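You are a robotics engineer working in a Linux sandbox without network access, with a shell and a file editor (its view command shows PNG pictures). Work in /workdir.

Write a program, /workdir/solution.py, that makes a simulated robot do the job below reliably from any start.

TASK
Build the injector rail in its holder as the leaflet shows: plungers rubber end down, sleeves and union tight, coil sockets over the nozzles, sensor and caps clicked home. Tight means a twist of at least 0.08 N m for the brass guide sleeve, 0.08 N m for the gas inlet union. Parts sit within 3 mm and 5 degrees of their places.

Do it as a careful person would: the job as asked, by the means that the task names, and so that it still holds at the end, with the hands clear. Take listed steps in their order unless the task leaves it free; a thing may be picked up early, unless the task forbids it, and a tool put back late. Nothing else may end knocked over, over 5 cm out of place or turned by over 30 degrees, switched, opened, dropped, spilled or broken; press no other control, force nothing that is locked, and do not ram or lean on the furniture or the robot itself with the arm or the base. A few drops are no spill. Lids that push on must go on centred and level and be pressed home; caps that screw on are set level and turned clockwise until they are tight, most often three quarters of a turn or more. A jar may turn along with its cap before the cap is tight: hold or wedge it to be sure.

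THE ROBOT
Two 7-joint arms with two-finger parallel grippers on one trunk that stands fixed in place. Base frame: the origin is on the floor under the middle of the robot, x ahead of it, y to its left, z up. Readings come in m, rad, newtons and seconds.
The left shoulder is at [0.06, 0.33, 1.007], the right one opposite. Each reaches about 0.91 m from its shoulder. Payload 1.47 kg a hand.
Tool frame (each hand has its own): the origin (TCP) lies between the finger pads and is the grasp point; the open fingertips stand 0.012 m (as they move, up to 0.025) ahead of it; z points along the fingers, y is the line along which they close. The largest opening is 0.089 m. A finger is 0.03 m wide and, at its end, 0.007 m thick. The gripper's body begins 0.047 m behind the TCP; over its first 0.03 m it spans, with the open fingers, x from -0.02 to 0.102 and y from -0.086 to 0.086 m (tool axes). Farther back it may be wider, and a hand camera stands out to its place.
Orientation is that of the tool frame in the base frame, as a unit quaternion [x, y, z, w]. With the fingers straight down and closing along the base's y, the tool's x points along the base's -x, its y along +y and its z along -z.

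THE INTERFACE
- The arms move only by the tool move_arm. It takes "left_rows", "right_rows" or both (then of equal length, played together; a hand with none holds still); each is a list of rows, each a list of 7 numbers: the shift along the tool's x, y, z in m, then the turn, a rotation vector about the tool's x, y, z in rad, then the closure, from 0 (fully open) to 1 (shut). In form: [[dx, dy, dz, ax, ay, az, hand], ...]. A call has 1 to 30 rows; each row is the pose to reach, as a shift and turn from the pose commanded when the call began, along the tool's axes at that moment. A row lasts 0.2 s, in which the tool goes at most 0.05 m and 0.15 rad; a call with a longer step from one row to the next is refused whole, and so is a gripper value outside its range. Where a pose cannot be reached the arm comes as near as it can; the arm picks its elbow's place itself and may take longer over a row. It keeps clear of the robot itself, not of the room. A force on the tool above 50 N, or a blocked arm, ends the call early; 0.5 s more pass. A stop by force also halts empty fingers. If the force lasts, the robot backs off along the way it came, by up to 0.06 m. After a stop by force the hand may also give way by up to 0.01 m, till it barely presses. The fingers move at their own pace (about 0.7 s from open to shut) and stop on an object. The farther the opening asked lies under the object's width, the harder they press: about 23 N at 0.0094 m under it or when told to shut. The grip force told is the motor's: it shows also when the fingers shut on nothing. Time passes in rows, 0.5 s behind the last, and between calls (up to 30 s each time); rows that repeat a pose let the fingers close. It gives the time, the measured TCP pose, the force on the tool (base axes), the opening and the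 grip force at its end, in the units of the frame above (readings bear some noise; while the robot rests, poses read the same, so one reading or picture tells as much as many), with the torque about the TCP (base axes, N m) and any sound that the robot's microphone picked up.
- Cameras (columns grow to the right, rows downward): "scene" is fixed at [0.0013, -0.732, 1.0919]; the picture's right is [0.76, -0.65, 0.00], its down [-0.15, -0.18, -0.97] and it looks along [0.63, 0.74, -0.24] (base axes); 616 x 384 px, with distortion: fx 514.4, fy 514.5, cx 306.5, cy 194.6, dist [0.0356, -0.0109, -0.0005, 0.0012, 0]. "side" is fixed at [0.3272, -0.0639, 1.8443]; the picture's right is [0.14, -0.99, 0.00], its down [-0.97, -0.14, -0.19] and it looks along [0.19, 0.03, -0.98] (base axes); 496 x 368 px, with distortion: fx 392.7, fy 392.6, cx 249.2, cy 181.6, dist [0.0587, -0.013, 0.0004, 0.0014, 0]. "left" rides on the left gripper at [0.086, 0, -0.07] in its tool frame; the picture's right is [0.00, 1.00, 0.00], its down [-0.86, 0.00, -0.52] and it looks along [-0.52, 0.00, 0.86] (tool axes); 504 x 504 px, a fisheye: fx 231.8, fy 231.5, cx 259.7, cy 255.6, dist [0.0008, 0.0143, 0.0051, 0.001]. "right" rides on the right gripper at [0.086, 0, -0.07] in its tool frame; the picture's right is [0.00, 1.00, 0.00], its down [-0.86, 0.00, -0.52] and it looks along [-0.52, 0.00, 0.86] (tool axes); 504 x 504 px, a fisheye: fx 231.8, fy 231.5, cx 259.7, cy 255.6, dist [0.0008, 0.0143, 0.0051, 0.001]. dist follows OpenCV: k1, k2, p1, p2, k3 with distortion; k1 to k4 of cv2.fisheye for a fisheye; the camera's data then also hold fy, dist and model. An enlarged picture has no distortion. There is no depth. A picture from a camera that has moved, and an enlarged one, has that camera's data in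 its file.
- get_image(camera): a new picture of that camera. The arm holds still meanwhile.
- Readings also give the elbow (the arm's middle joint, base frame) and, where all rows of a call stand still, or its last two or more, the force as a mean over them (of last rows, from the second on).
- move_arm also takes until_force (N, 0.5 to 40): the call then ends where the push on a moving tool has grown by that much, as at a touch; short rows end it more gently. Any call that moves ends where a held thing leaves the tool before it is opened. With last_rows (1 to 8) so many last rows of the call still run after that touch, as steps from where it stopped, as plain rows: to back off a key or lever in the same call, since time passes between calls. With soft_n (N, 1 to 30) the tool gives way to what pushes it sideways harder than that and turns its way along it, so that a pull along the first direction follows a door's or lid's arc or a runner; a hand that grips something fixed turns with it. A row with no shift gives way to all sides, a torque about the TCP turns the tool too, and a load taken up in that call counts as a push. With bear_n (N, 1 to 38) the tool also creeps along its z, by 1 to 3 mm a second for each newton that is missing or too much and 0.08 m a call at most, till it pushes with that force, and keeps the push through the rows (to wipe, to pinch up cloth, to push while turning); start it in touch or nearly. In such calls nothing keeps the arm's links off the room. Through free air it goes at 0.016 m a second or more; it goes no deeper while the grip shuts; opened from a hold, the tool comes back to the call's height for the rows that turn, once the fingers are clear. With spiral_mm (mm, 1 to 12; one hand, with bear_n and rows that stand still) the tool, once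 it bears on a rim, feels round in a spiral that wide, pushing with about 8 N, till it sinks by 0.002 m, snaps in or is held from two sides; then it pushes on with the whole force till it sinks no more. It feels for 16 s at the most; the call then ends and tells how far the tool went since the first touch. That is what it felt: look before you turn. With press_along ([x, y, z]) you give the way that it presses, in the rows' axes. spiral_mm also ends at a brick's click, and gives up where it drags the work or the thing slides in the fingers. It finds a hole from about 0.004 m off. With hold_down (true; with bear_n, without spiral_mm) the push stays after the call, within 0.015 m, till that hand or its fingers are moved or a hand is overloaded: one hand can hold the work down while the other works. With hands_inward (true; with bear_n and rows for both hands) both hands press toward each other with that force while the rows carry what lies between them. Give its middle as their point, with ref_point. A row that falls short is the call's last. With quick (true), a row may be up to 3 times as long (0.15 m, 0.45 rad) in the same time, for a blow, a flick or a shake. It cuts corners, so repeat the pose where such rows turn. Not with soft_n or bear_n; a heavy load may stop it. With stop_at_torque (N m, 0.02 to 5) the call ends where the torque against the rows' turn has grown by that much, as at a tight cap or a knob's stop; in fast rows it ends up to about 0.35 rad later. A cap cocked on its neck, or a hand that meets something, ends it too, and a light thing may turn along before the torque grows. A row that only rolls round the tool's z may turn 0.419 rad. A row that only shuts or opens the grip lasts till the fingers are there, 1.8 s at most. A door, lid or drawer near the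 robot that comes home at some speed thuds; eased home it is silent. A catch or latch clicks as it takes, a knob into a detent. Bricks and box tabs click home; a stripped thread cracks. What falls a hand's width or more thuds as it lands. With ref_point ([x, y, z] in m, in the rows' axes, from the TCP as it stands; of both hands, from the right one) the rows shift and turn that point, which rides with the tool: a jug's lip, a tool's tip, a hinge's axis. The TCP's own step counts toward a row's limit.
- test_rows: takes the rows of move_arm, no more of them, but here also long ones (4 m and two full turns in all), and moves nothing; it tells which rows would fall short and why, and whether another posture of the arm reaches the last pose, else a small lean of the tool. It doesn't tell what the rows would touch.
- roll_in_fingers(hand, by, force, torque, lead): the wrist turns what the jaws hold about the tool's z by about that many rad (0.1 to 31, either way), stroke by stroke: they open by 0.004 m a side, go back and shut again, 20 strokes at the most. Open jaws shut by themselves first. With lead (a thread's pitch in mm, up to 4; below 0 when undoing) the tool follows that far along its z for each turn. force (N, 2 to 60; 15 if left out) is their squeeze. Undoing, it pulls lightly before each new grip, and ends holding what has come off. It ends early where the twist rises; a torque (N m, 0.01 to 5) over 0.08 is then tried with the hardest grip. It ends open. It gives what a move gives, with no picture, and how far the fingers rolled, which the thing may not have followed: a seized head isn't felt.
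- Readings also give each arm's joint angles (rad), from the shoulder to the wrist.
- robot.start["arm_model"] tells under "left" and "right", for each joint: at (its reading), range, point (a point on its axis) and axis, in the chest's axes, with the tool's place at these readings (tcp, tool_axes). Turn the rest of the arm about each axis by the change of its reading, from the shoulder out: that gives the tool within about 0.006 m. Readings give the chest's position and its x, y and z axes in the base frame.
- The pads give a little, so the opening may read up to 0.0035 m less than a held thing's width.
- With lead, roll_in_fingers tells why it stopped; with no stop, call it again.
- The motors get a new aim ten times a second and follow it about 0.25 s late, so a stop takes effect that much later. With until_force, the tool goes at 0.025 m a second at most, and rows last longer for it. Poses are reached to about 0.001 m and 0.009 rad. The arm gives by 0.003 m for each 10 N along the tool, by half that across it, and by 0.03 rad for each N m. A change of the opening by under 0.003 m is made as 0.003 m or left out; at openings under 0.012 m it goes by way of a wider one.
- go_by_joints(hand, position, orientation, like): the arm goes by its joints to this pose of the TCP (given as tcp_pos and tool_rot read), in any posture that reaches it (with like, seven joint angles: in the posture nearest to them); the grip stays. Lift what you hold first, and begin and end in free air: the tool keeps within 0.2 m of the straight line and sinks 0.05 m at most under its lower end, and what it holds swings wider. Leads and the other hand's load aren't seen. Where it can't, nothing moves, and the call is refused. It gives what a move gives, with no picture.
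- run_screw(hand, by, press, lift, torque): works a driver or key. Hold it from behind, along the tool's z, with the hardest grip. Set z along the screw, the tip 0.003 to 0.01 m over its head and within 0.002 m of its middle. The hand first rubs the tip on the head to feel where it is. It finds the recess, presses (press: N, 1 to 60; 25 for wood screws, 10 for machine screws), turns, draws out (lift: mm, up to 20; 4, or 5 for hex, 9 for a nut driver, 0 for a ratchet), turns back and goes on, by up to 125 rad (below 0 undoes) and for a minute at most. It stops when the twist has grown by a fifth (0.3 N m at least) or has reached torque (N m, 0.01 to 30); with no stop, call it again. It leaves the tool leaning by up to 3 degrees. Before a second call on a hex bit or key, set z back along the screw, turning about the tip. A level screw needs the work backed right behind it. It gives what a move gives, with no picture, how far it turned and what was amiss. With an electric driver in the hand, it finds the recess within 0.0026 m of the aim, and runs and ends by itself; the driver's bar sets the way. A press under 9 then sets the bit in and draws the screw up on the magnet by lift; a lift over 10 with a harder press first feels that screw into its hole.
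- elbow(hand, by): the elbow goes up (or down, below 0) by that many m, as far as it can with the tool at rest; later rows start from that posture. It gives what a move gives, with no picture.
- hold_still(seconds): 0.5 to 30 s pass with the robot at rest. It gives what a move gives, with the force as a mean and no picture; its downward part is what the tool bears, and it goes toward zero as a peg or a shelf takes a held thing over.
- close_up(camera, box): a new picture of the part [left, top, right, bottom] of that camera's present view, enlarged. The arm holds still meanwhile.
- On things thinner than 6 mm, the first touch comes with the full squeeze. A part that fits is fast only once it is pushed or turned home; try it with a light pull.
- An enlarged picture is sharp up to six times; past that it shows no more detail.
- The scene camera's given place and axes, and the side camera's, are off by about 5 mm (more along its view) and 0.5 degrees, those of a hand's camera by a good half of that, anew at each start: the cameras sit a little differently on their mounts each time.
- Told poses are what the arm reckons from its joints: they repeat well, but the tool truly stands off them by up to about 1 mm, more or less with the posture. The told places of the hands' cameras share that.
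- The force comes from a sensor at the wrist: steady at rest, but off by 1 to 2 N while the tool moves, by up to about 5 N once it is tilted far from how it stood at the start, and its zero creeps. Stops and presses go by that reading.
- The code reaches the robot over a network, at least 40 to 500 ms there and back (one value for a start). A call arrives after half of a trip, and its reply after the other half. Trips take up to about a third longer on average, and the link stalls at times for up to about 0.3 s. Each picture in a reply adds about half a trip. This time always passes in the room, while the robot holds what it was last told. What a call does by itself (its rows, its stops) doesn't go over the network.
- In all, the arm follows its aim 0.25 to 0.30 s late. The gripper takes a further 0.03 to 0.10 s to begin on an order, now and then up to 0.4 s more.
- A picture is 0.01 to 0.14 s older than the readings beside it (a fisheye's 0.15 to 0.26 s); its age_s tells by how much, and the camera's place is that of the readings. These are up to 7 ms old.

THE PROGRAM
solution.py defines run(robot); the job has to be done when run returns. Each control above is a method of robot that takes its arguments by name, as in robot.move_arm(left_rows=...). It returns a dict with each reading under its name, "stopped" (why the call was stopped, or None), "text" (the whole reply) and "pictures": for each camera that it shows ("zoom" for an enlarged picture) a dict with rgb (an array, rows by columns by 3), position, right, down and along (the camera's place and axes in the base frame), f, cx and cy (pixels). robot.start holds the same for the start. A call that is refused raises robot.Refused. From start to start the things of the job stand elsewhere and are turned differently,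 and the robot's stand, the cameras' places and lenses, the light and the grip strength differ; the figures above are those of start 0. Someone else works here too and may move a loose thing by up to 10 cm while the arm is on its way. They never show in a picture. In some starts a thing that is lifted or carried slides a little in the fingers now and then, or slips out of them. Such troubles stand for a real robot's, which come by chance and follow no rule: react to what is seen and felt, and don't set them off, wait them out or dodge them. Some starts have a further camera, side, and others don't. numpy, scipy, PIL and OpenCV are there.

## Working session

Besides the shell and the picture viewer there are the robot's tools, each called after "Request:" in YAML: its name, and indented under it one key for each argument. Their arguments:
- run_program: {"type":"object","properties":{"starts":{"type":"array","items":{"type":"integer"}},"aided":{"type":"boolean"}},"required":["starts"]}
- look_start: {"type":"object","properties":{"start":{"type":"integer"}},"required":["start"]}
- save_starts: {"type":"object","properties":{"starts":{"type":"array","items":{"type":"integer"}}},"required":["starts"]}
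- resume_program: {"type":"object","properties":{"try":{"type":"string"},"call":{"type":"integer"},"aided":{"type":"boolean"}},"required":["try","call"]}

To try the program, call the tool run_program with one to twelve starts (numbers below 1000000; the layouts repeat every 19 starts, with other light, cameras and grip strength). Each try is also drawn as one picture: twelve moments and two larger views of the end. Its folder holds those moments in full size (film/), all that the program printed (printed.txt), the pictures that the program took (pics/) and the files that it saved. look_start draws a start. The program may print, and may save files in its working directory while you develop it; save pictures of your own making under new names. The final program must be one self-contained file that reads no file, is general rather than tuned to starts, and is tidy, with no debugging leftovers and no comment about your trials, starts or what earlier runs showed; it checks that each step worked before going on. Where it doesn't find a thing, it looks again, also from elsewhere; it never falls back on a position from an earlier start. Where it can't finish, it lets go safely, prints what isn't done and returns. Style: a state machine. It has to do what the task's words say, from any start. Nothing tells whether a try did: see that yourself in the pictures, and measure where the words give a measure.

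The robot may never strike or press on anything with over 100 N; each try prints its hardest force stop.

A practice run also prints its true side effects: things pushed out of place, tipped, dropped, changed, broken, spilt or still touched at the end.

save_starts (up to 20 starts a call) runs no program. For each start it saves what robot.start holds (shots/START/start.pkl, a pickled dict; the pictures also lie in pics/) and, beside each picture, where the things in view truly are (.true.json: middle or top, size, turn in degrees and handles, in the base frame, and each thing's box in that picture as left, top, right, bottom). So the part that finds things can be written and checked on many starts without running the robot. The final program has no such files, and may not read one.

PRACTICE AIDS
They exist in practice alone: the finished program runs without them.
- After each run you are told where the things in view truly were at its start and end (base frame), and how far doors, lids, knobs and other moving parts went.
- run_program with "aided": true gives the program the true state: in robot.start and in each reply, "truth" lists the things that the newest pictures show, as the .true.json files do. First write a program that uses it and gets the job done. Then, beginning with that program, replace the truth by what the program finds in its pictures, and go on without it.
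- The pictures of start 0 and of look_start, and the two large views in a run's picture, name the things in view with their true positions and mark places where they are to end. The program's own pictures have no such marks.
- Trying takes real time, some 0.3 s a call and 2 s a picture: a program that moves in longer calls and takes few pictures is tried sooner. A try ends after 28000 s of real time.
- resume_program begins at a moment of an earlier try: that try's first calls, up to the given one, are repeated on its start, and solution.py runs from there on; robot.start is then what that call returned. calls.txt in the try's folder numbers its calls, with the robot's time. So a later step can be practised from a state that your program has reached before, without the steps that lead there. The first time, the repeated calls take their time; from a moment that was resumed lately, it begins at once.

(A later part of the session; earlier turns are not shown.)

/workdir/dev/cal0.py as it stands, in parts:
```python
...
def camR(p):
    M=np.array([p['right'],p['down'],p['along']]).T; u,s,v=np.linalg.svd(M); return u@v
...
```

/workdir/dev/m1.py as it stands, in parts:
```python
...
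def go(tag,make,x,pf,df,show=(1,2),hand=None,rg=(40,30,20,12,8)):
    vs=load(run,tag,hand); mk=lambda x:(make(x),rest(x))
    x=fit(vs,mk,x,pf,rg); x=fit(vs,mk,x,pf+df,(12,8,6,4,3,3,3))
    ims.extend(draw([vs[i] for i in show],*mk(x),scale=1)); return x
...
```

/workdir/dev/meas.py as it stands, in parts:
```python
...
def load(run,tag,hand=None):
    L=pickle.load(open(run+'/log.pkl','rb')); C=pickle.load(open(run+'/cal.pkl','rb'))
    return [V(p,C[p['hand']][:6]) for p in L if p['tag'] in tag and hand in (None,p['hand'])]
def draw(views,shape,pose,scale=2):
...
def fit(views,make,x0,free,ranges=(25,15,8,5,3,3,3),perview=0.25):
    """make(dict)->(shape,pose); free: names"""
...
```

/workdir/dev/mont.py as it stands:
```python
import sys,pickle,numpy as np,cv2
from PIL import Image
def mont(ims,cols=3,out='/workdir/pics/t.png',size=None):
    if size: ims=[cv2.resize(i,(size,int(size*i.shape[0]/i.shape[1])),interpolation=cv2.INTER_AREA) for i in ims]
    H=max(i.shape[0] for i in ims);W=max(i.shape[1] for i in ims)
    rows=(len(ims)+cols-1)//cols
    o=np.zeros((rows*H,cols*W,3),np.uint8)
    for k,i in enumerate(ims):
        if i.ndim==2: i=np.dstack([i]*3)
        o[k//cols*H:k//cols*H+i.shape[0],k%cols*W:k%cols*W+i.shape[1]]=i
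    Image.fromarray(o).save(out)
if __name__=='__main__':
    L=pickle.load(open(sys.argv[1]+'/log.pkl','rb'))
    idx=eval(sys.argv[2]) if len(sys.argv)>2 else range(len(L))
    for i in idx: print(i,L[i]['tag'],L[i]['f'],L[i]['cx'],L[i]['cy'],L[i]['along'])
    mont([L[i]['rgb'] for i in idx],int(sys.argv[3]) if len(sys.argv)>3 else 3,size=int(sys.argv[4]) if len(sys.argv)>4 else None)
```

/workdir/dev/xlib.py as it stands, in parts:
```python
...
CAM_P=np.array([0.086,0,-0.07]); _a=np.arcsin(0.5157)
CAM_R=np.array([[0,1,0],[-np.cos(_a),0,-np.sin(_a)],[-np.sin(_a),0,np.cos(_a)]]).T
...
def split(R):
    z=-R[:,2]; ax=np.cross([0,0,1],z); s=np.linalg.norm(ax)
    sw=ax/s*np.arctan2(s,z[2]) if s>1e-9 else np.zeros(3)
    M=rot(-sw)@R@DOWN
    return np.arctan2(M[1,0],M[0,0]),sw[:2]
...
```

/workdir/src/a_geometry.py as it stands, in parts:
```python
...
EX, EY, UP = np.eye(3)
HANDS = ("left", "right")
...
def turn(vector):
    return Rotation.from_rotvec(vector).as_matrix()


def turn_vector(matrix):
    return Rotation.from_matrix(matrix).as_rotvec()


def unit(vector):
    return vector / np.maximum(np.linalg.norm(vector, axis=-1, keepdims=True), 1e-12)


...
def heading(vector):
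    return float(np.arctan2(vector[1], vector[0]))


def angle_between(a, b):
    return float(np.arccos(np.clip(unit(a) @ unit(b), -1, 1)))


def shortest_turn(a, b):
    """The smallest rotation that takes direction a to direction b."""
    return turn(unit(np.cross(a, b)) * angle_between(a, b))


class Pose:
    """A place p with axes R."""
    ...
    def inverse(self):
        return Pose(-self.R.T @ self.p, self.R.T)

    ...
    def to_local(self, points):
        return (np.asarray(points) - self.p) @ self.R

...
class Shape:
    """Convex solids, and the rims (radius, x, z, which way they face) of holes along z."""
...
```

View /workdir/pics/t.png

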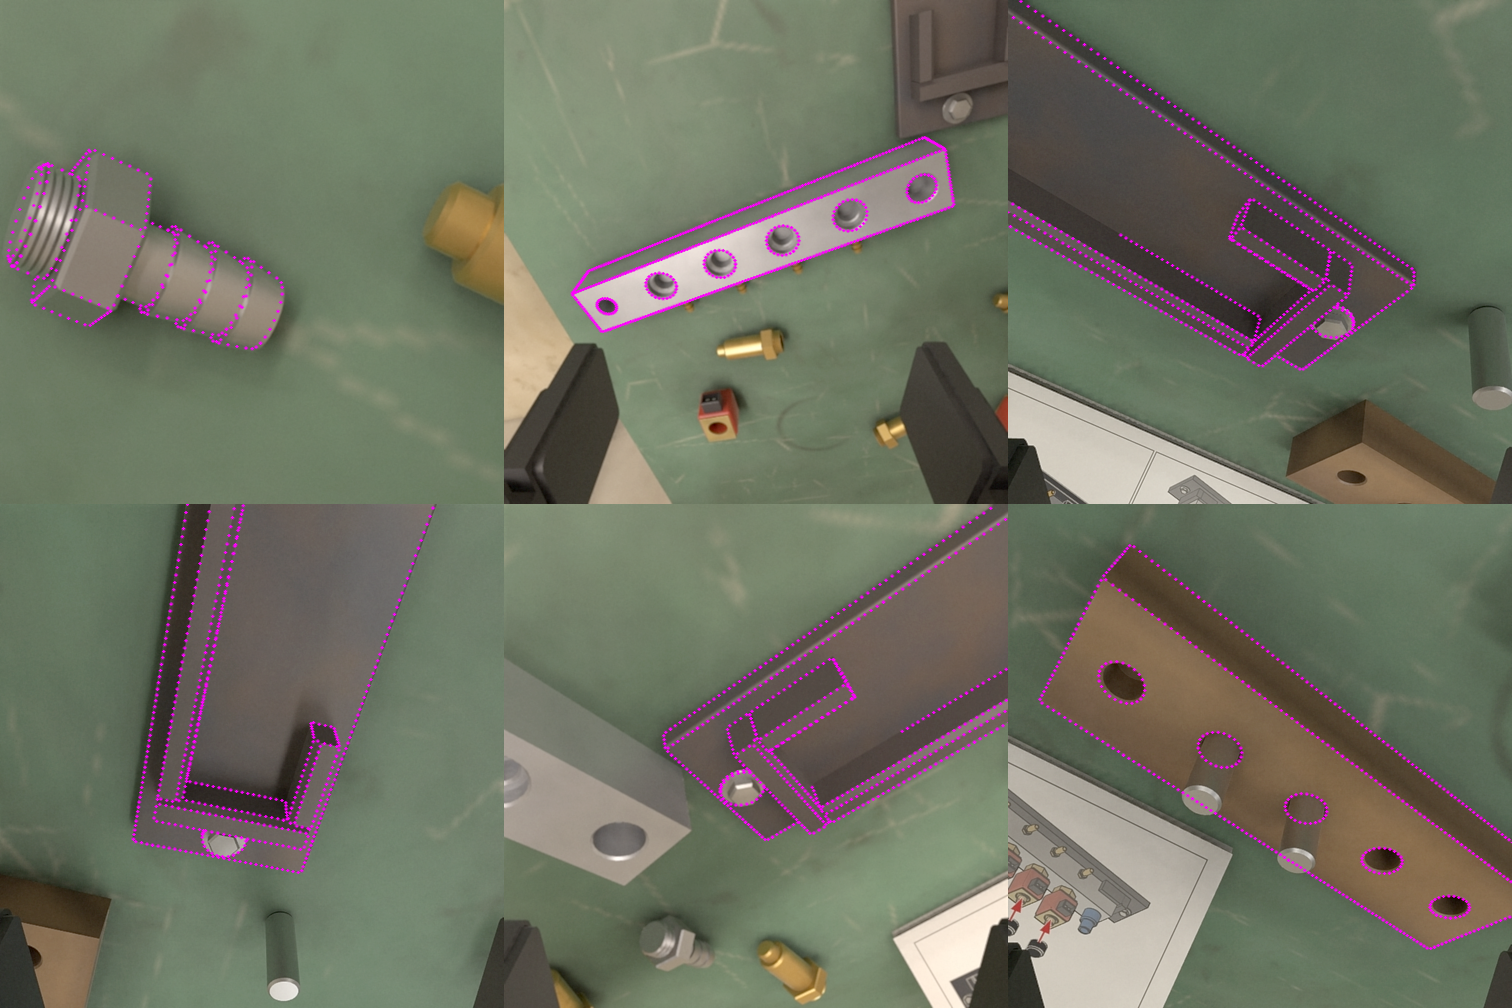

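```bash
cd /workdir; cat > dev/m5.py <<'E'
exec(open('/workdir/dev/m1.py').read().split("go(['coil']")[0])
def tipz(w): return np.sqrt(55**2-(w/2-9)**2)-29.7
def fingers(x,w):
    S=[];t=tipz(w)
    for s in(-1,1):
        S+=[box(-x['a'],x['a'],s*w/2,s*(w/2+2),t-x['pl'],t-x['pt']),box(-x['b'],x['b'],s*(w/2+2),s*(w/2+x['th']),t-40,t+x['dt']),box(-x['c'],x['c'],s*(w/2+x['th']),s*(w/2+x['t2']),t-45,t-x['z2'])]
    return Shape(S,spacing=2*MM)
for h in('left','right'):
  for v in load(run,['fing'],h):
    w=v.raw['width']*1000; p,R=v.raw['tool']
    from xlib import CAM_R,CAM_P
    from cal0 import camR
    Rt=camR(v.raw)@CAM_R.T; T=Pose(np.array(v.raw['position'])-Rt@CAM_P,Rt)
    x=dict(X=0,Y=0,Z=0,a=15,b=16,c=8,th=6.5,t2=13,z2=14,pl=39,pt=1,dt=0)
    mk=lambda x:(fingers(x,w),T@Pose(np.array([x['X'],x['Y'],x['Z']])*MM))
    if h=='left' or w<1: ims+=draw([v],*mk(x),scale=1)
    print(h,w,end=' ');x=fit([v],mk,x,['X','Y','Z'],(6,4,3,3),perview=0.001)
mont(ims,3)
E
python3 dev/m5.py; python3 -c "
import sys; sys.path.insert(0,'dev')
from xlib import *; from cal0 import camR
L=pickle.load(open('runs/008_start0/log.pkl','rb'))
print(np.mean([p['tool'][1].T@camR(p) for p in L],0).round(5), np.mean([p['tool'][1].T@(p['position']-p['tool'][0]) for p in L],0),np.std([p['tool'][1].T@(p['position']-p['tool'][0]) for p in L],0))"
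```

```text
left 88.8 {'X': -0.11, 'Y': -0.11, 'Z': -0.43} med 0.78 off [-0. -0.]
left 44.900000000000006 {'X': -0.21, 'Y': 0.02, 'Z': -0.25} med 0.67 off [-0. -0.]
left 17.5 {'X': 2.15, 'Y': 0.0, 'Z': -0.91} med 0.75 off [-0. -0.]
left 0.0 {'X': -3.41, 'Y': 0.6, 'Z': 2.14} med 1.38 off [ 0. -0.]
right 88.8 {'X': -0.03, 'Y': 0.26, 'Z': -0.25} med 0.64 off [ 0. -0.]
right 44.6 {'X': 0.49, 'Y': 0.22, 'Z': -0.15} med 0.76 off [-0. -0.]
right 17.5 {'X': 1.67, 'Y': 0.19, 'Z': -0.35} med 0.69 off [-0. -0.]
right 0.0 {'X': 0.01, 'Y': -0.62, 'Z': -0.59} med 0.98 off [ 0. -0.]
[[ 0.0007 -0.8559 -0.5171]
 [ 1.      0.0006  0.0004]
 [-0.     -0.5171  0.8559]] [ 0.0862  0.0001 -0.0701] [0.0004 0.0004 0.0005]
```

View /workdir/pics/t.png

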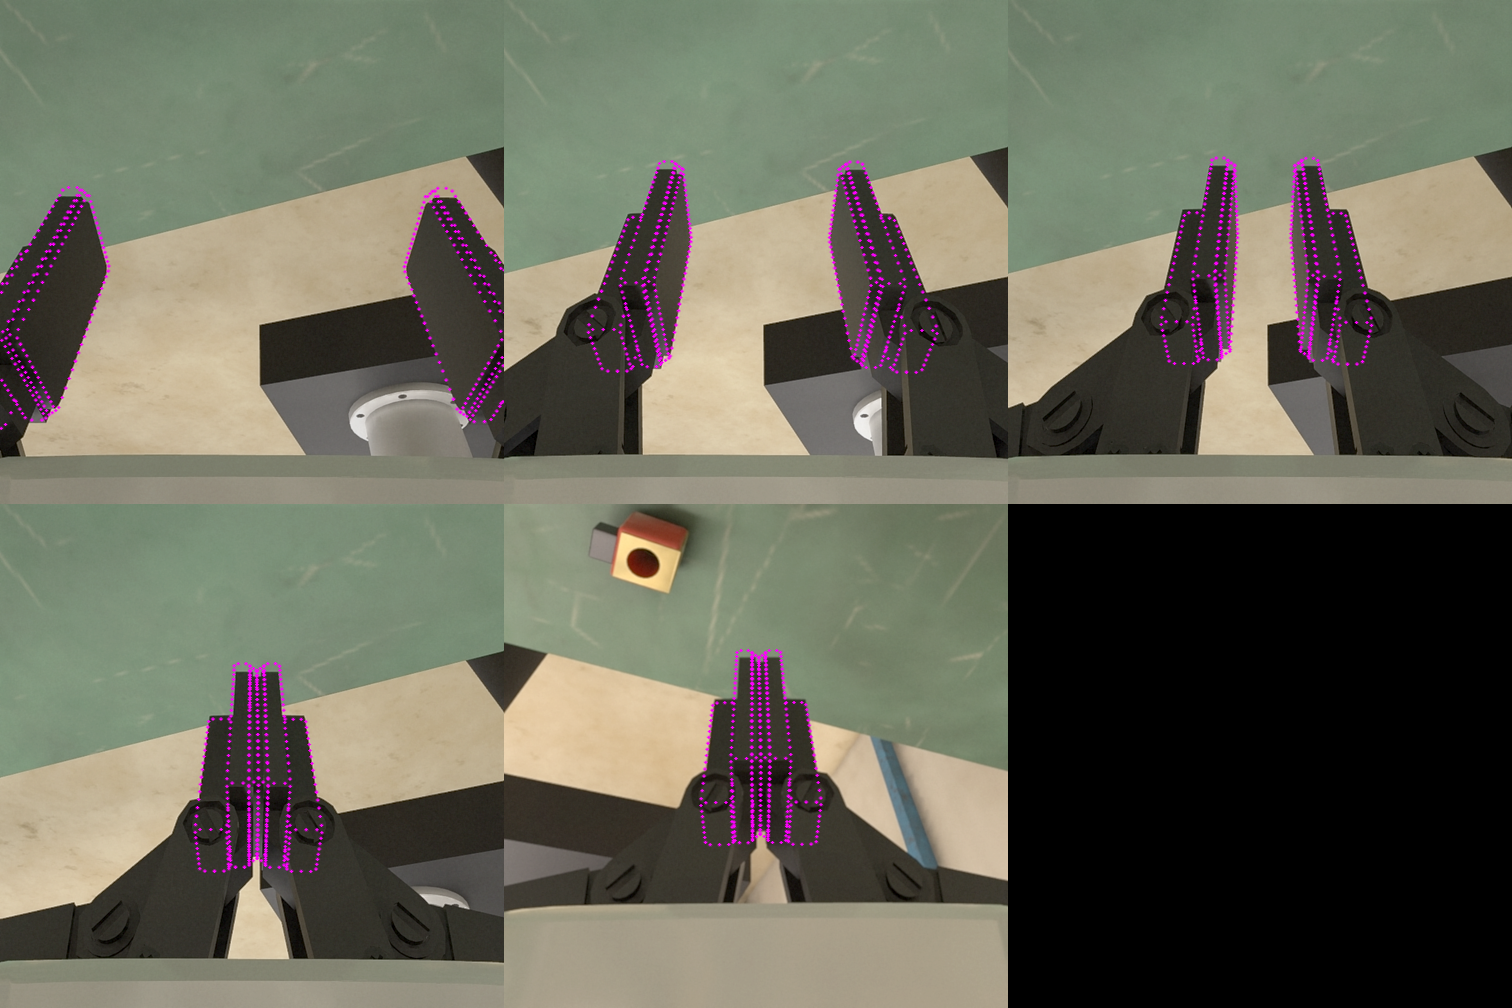

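```bash
cd /workdir; cat > src/c_arm.py <<'E'


# ---------------------------------------------------------------- arms

UPPER_ARM, FOREARM, FOREARM_KINK, WRIST_OFFSET, TOOL_LENGTH = 0.2977, 0.3511, 0.222, 0.076, 0.2468
FULL_OPENING = 0.0888
DOWNWARD = np.diag([-1.0, 1.0, -1.0])


class Setback(Exception):
    """A step did not go as planned; the state machine takes stock and tries again."""


def tool_axes(yaw, lean=(0.0, 0.0, 0.0)):
    """Fingers down, turned by yaw about the vertical, then leaned by a level rotation vector."""
    return turn(lean) @ turn(UP * yaw) @ DOWNWARD


def yaw_and_lean(axes):
    upright = shortest_turn(UP, -axes[:, 2])
    return heading((upright.T @ axes @ DOWNWARD)[:, 0]), turn_vector(upright)


def closure_for(opening):
    """The gripper order that gives this opening."""
    return float(np.clip(1 - opening / FULL_OPENING, 0, 1))


class Arm:
    """One arm with its gripper: what it can reach, and its moves."""

    def __init__(self, robot, hand, readings):
        self.robot, self.hand, self.readings = robot, hand, readings
        self.side = 1 if hand == "left" else -1
        self.shoulder = np.add(readings["chest position"], robot.start["arm_model"][hand]["point"][1])
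        self.closure = 0.0
        self.pose = None
        self._read({})

    def _read(self, reply):
        self.readings.update(reply)
        self.pose = Pose(self.reading("tcp_pos"), Rotation.from_quat(self.reading("tool_rot")).as_matrix())

    def reading(self, name):
        return np.array(self.readings[f"{self.hand}_{name}"])

    @property
    def width(self):
        return float(self.reading("width"))

    def call(self, control, **arguments):
        reply = getattr(self.robot, control)(**arguments)
        self._read(reply)
        return reply

    def posture(self, places, axes, swivel=0.0):
        """For tool poses: the reach to spare, the roll of the last joint and the bend of the wrist."""
        ahead = axes[..., 2]
        flange = places - TOOL_LENGTH * ahead
        forearm = unit(flange - self.shoulder)
        for _ in range(6):
            out = unit(forearm - (forearm * ahead).sum(-1, keepdims=True) * ahead)
            line = flange - WRIST_OFFSET * out - self.shoulder
            span = np.linalg.norm(line, axis=-1, keepdims=True)
            line = line / span
            rise = unit(UP - line[..., 2:] * line)
            rise = np.cos(swivel) * rise + np.sin(swivel) * self.side * np.cross(rise, line)
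            cosine = (FOREARM ** 2 + span ** 2 - UPPER_ARM ** 2) / (2 * FOREARM * span)
            dip = np.arccos(np.clip(cosine, -1, 1)) + FOREARM_KINK
            forearm = unit(forearm + np.cos(dip) * line - np.sin(dip) * rise)
        roll = np.arctan2(-(out * axes[..., 1]).sum(-1), (out * axes[..., 0]).sum(-1))
        return UPPER_ARM + FOREARM - span[..., 0], roll, np.arccos(np.clip((forearm * ahead).sum(-1), -1, 1))

    def way(self, start, goal, roll):
        """Poses along a straight line that turn the way round which keeps the last joint off its stops."""
        (yaw0, lean0), (yaw1, lean1) = yaw_and_lean(start.R), yaw_and_lean(goal.R)
        ways = []
        for swing in (yaw1 - yaw0 + np.pi) % (2 * np.pi) - np.pi + 2 * np.pi * np.array([0, -1, 1]):
            count = int(np.ceil((abs(swing) + np.linalg.norm(lean1 - lean0)) / 0.9 + 1e-9))
            poses = [Pose(start.p + (goal.p - start.p) * part,
                          tool_axes(yaw0 + swing * part, lean0 + (lean1 - lean0) * part))
                     for part in np.arange(count + 1) / count]
            rolls = self.posture(np.array([pose.p for pose in poses]), np.array([pose.R for pose in poses]), 0.4)[1]
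            end = np.unwrap(np.r_[roll, rolls])[-1]
            ways.append((abs(end) + 0.03 * abs(swing), end, poses[1:]))
        return min(ways, key=lambda way: way[0])[1:]

    def route(self, goals):
        """The corners of a path from here through the goals."""
        poses, roll = [self.pose], -self.side * self.reading("joint angles")[6]
        for goal in goals:
            roll, more = self.way(poses[-1], goal, roll)
            poses += more
        return poses[1:]

    def rows(self, poses):
        here = self.pose.inverse()
        steps = [here @ pose for pose in poses]
        return {f"{self.hand}_rows": [[*step.p, *turn_vector(step.R), self.closure] for step in steps]}

    def follow(self, corners, step=0.035, rest=2, **options):
        """Goes along straight lines through the corners and rests for some rows; stops where a call is stopped."""
        poses, last = [], self.pose
        for corner in corners:
            swing = turn_vector(last.R.T @ corner.R)
            count = int(np.ceil(max(np.linalg.norm(corner.p - last.p) / step, np.linalg.norm(swing) / 0.13, 1e-9)))
            poses += [Pose(last.p + (corner.p - last.p) * part, last.R @ turn(swing * part))
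                      for part in np.arange(1, count + 1) / count]
            last = corner
        poses += [last] * rest
        while True:
            reply = self.call("move_arm", **self.rows(poses[:24]), **options)
            poses = poses[24:]
            if reply["stopped"] or not poses:
                return reply

    def set_opening(self, opening):
        self.closure = closure_for(opening)
        return self.call("move_arm", **self.rows([self.pose]))
E
cat > src/d_camera.py <<'E'


# ---------------------------------------------------------------- pictures

def told_pose(picture):
    axes = np.array([picture["right"], picture["down"], picture["along"]]).T
    return Pose(picture["position"], Rotation.from_matrix(axes).as_matrix())


class View:
    """An enlarged picture from a hand camera, with the camera's corrected pose."""

    def __init__(self, picture, eye):
        self.rgb, self.eye, self.told = picture["rgb"], eye, told_pose(picture)
        self.f, self.centre = picture["f"], np.array([picture["cx"], picture["cy"]])
        self.size = np.array(self.rgb.shape[1::-1])
        self.opening = eye.arm.width

    @property
    def pose(self):
        return self.told @ self.eye.correction

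    def project(self, points):
        local = self.pose.to_local(points)
        return local[..., :2] / np.maximum(local[..., 2:], 1e-4) * self.f + self.centre


class Eye:
    """A hand camera."""

    def __init__(self, arm, picture):
        self.arm, self.lens = arm, {key: picture[key] for key in ("f", "cx", "cy", "dist")}
        self.size = np.array(picture["rgb"].shape[1::-1])
        self.mount = arm.pose.inverse() @ told_pose(picture)
        self.correction = Pose()

    def pixel(self, direction):
        """Where a direction in the camera's axes falls in its fisheye picture."""
        angle = angle_between(direction, UP)
        bent = angle * (1 + self.lens["dist"] @ angle ** np.array([2, 4, 6, 8]))
        return np.array([self.lens["cx"], self.lens["cy"]]) + self.lens["f"] * bent * unit(direction[:2])

    def enlarge(self, direction, half_angle):
        half = np.clip(half_angle * self.lens["f"], self.size[0] / 12, self.size[0] / 4)
        middle = np.clip(self.pixel(direction), half, self.size - half - 1)
        frame = [int(round(value)) for value in (*(middle - half), *(middle + half))]
        return View(self.arm.robot.close_up(camera=self.arm.hand, box=frame)["pictures"]["zoom"], self)

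    def wide_view(self):
        """The widest picture that the fingers hardly reach into."""
        return self.enlarge(np.array([0, -0.29, 1]), 0.52)
E
cat > dev/survey_x.py <<'E'

import pickle
SURVEY = [(0.40,0.12,1.02,0.5,0,0),(0.55,0.06,1.02,0.1,0,0),(0.62,0.12,1.02,0.3,0,-0.15),(0.68,0.32,1.02,0.4,0,-0.15),(0.64,0.44,1.02,0.9,0,0),
 (0.45,0.42,1.02,0.8,0,0),(0.46,0.42,0.98,1.9,0.35,0),(0.42,0.40,1.02,3.0,0,0),(0.55,0.42,1.02,4.4,0,0),(0.50,0.22,0.98,4.6,-0.35,0),(0.42,0.14,1.02,3.4,0,0),(0.45,0.25,0.98,2.0,0,0.3),(0.52,0.28,1.02,0.8,0,0)]
def run(robot):
    rd=dict(robot.start); arms={h:Arm(robot,h,rd) for h in HANDS}; eyes={h:Eye(arms[h],robot.start['pictures'][h]) for h in HANDS}
    log=[]
    def park(a): a.follow(a.route([Pose([0.3,0.52*a.side,1.06],tool_axes(1.3*a.side))]),0.045)
    park(arms['right'])
    for h in HANDS:
        a=arms[h];s=a.side
        for x,y,z,yaw,lx,ly in SURVEY:
            g=Pose([x,y*s,z],tool_axes(yaw*s,[lx*s,ly,0]))
            r=a.follow(a.route([g]),0.045,rest=3)
            v=eyes[h].wide_view()
            p=dict(position=v.told.p,right=v.told.R[:,0],down=v.told.R[:,1],along=v.told.R[:,2],f=v.f,cx=v.centre[0],cy=v.centre[1],rgb=v.rgb,hand=h,tag='cal',tool=(a.pose.p,a.pose.R),width=a.width)
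            log.append(p)
            e=np.linalg.norm(a.pose.p-g.p);er=np.linalg.norm(turn_vector(a.pose.R.T@g.R))
            if r['stopped'] or e>0.003 or er>0.02: print(h,x,y,r['stopped'],e,er,a.reading('joint angles'),a.posture(a.pose.p,a.pose.R))
        park(a)
    pickle.dump(log,open('log.pkl','wb'))
E
cat src/a_geometry.py src/c_arm.py src/d_camera.py dev/survey_x.py > solution.py
```

```text
(no output)
```

Request:
run_program:
  starts: [14]

```text
start 14: the program ran to its end; ended at 104 s after 55 calls; force stops 0; side effects: none; picture: runs/009_start14/film.png
truly, at the start (base frame, m): injector rail middle [0.382, 0.153, 0.755], turned -34.0 degrees; injector plunger middle [0.361, 0.447, 0.758], turned -90.0 degrees; injector coil middle [0.418, 0.362, 0.755], turned -170.0 degrees; injector plunger middle [0.52, 0.364, 0.758], turned 129.0 degrees; injector coil middle [0.638, 0.226, 0.755], turned 180.0 degrees; injector plunger middle [0.611, 0.295, 0.758], turned -149.0 degrees; injector coil middle [0.312, -0.091, 0.755], turned -76.0 degrees; injector plunger middle [0.576, 0.192, 0.758], turned -31.0 degrees; injector coil middle [0.732, -0.207, 0.755], turned 53.0 degrees; brass guide sleeve middle [0.646, -0.001, 0.75], turned 117.0 degrees; coil retaining cap middle [0.444, 0.537, 0.746], turned -108.0 degrees; brass guide sleeve middle [0.636, -0.071, 0.75], turned -21.0 degrees; coil retaining cap middle [0.602, 0.111, 0.746], turned -170.0 degrees; brass guide sleeve middle [0.452, -0.074, 0.75], turned -147.0 degrees; coil retaining cap middle [0.428, -0.173, 0.746], turned -141.0 degrees; brass guide sleeve middle [0.539, -0.053, 0.75], turned -11.0 degrees
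truly, at the end (base frame, m): injector rail middle [0.382, 0.153, 0.755], turned -34.0 degrees; injector plunger middle [0.361, 0.447, 0.758], turned -90.0 degrees; injector coil middle [0.418, 0.362, 0.755], turned -170.0 degrees; injector plunger middle [0.52, 0.364, 0.758], turned 129.0 degrees; injector coil middle [0.638, 0.226, 0.755], turned 180.0 degrees; injector plunger middle [0.611, 0.295, 0.758], turned -149.0 degrees; injector coil middle [0.312, -0.091, 0.755], turned -76.0 degrees; injector plunger middle [0.576, 0.192, 0.758], turned -31.0 degrees; injector coil middle [0.732, -0.207, 0.755], turned 53.0 degrees; brass guide sleeve middle [0.646, -0.001, 0.75], turned 117.0 degrees; coil retaining cap middle [0.444, 0.537, 0.746], turned -108.0 degrees; brass guide sleeve middle [0.636, -0.071, 0.75], turned -21.0 degrees; coil retaining cap middle [0.602, 0.111, 0.746], turned -170.0 degrees; brass guide sleeve middle [0.452, -0.074, 0.75], turned -147.0 degrees; coil retaining cap middle [0.428, -0.173, 0.746], turned -141.0 degrees; brass guide sleeve middle [0.539, -0.053, 0.75], turned -11.0 degrees
```

```bash
cd /workdir; python3 dev/mont.py runs/009_start14 "range(26)" 7 220 >/dev/null; python3 dev/cal0.py runs/009_start14
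```

```text
830 med res mm 0.17630439721195298 [  1.5708  -3.7103   1.7316   4.4921  -2.299   -3.316  740.5443]
6.471836566925049
964 med res mm 0.1742012113342406 [  1.574   -3.7352   1.7079   4.4015  -2.3381  -3.291  740.5724]
6.195235967636108
964 med res mm 0.08769816247578 [  1.5769  -3.8017   1.2046   3.6839  -2.5035  -3.3737 740.8993]
[0.0901 0.1172 0.1809 0.527  0.7496 0.4673]
963 med res mm 0.17458273667653182 [ -1.9714  -1.3281   0.5598   3.7875   4.1171  -4.0681 739.0188]
7.014330625534058
995 med res mm 0.1737924171493488 [ -1.9622  -1.2524   0.5522   3.9472   4.0837  -4.0768 739.0563]
6.252568244934082
995 med res mm 0.09016245352332088 [ -2.3132  -0.7898   0.1096   4.2029   4.5419  -3.5036 739.9276]
[0.1137 0.1368 0.1357 0.5243 0.4672 0.5889]
```

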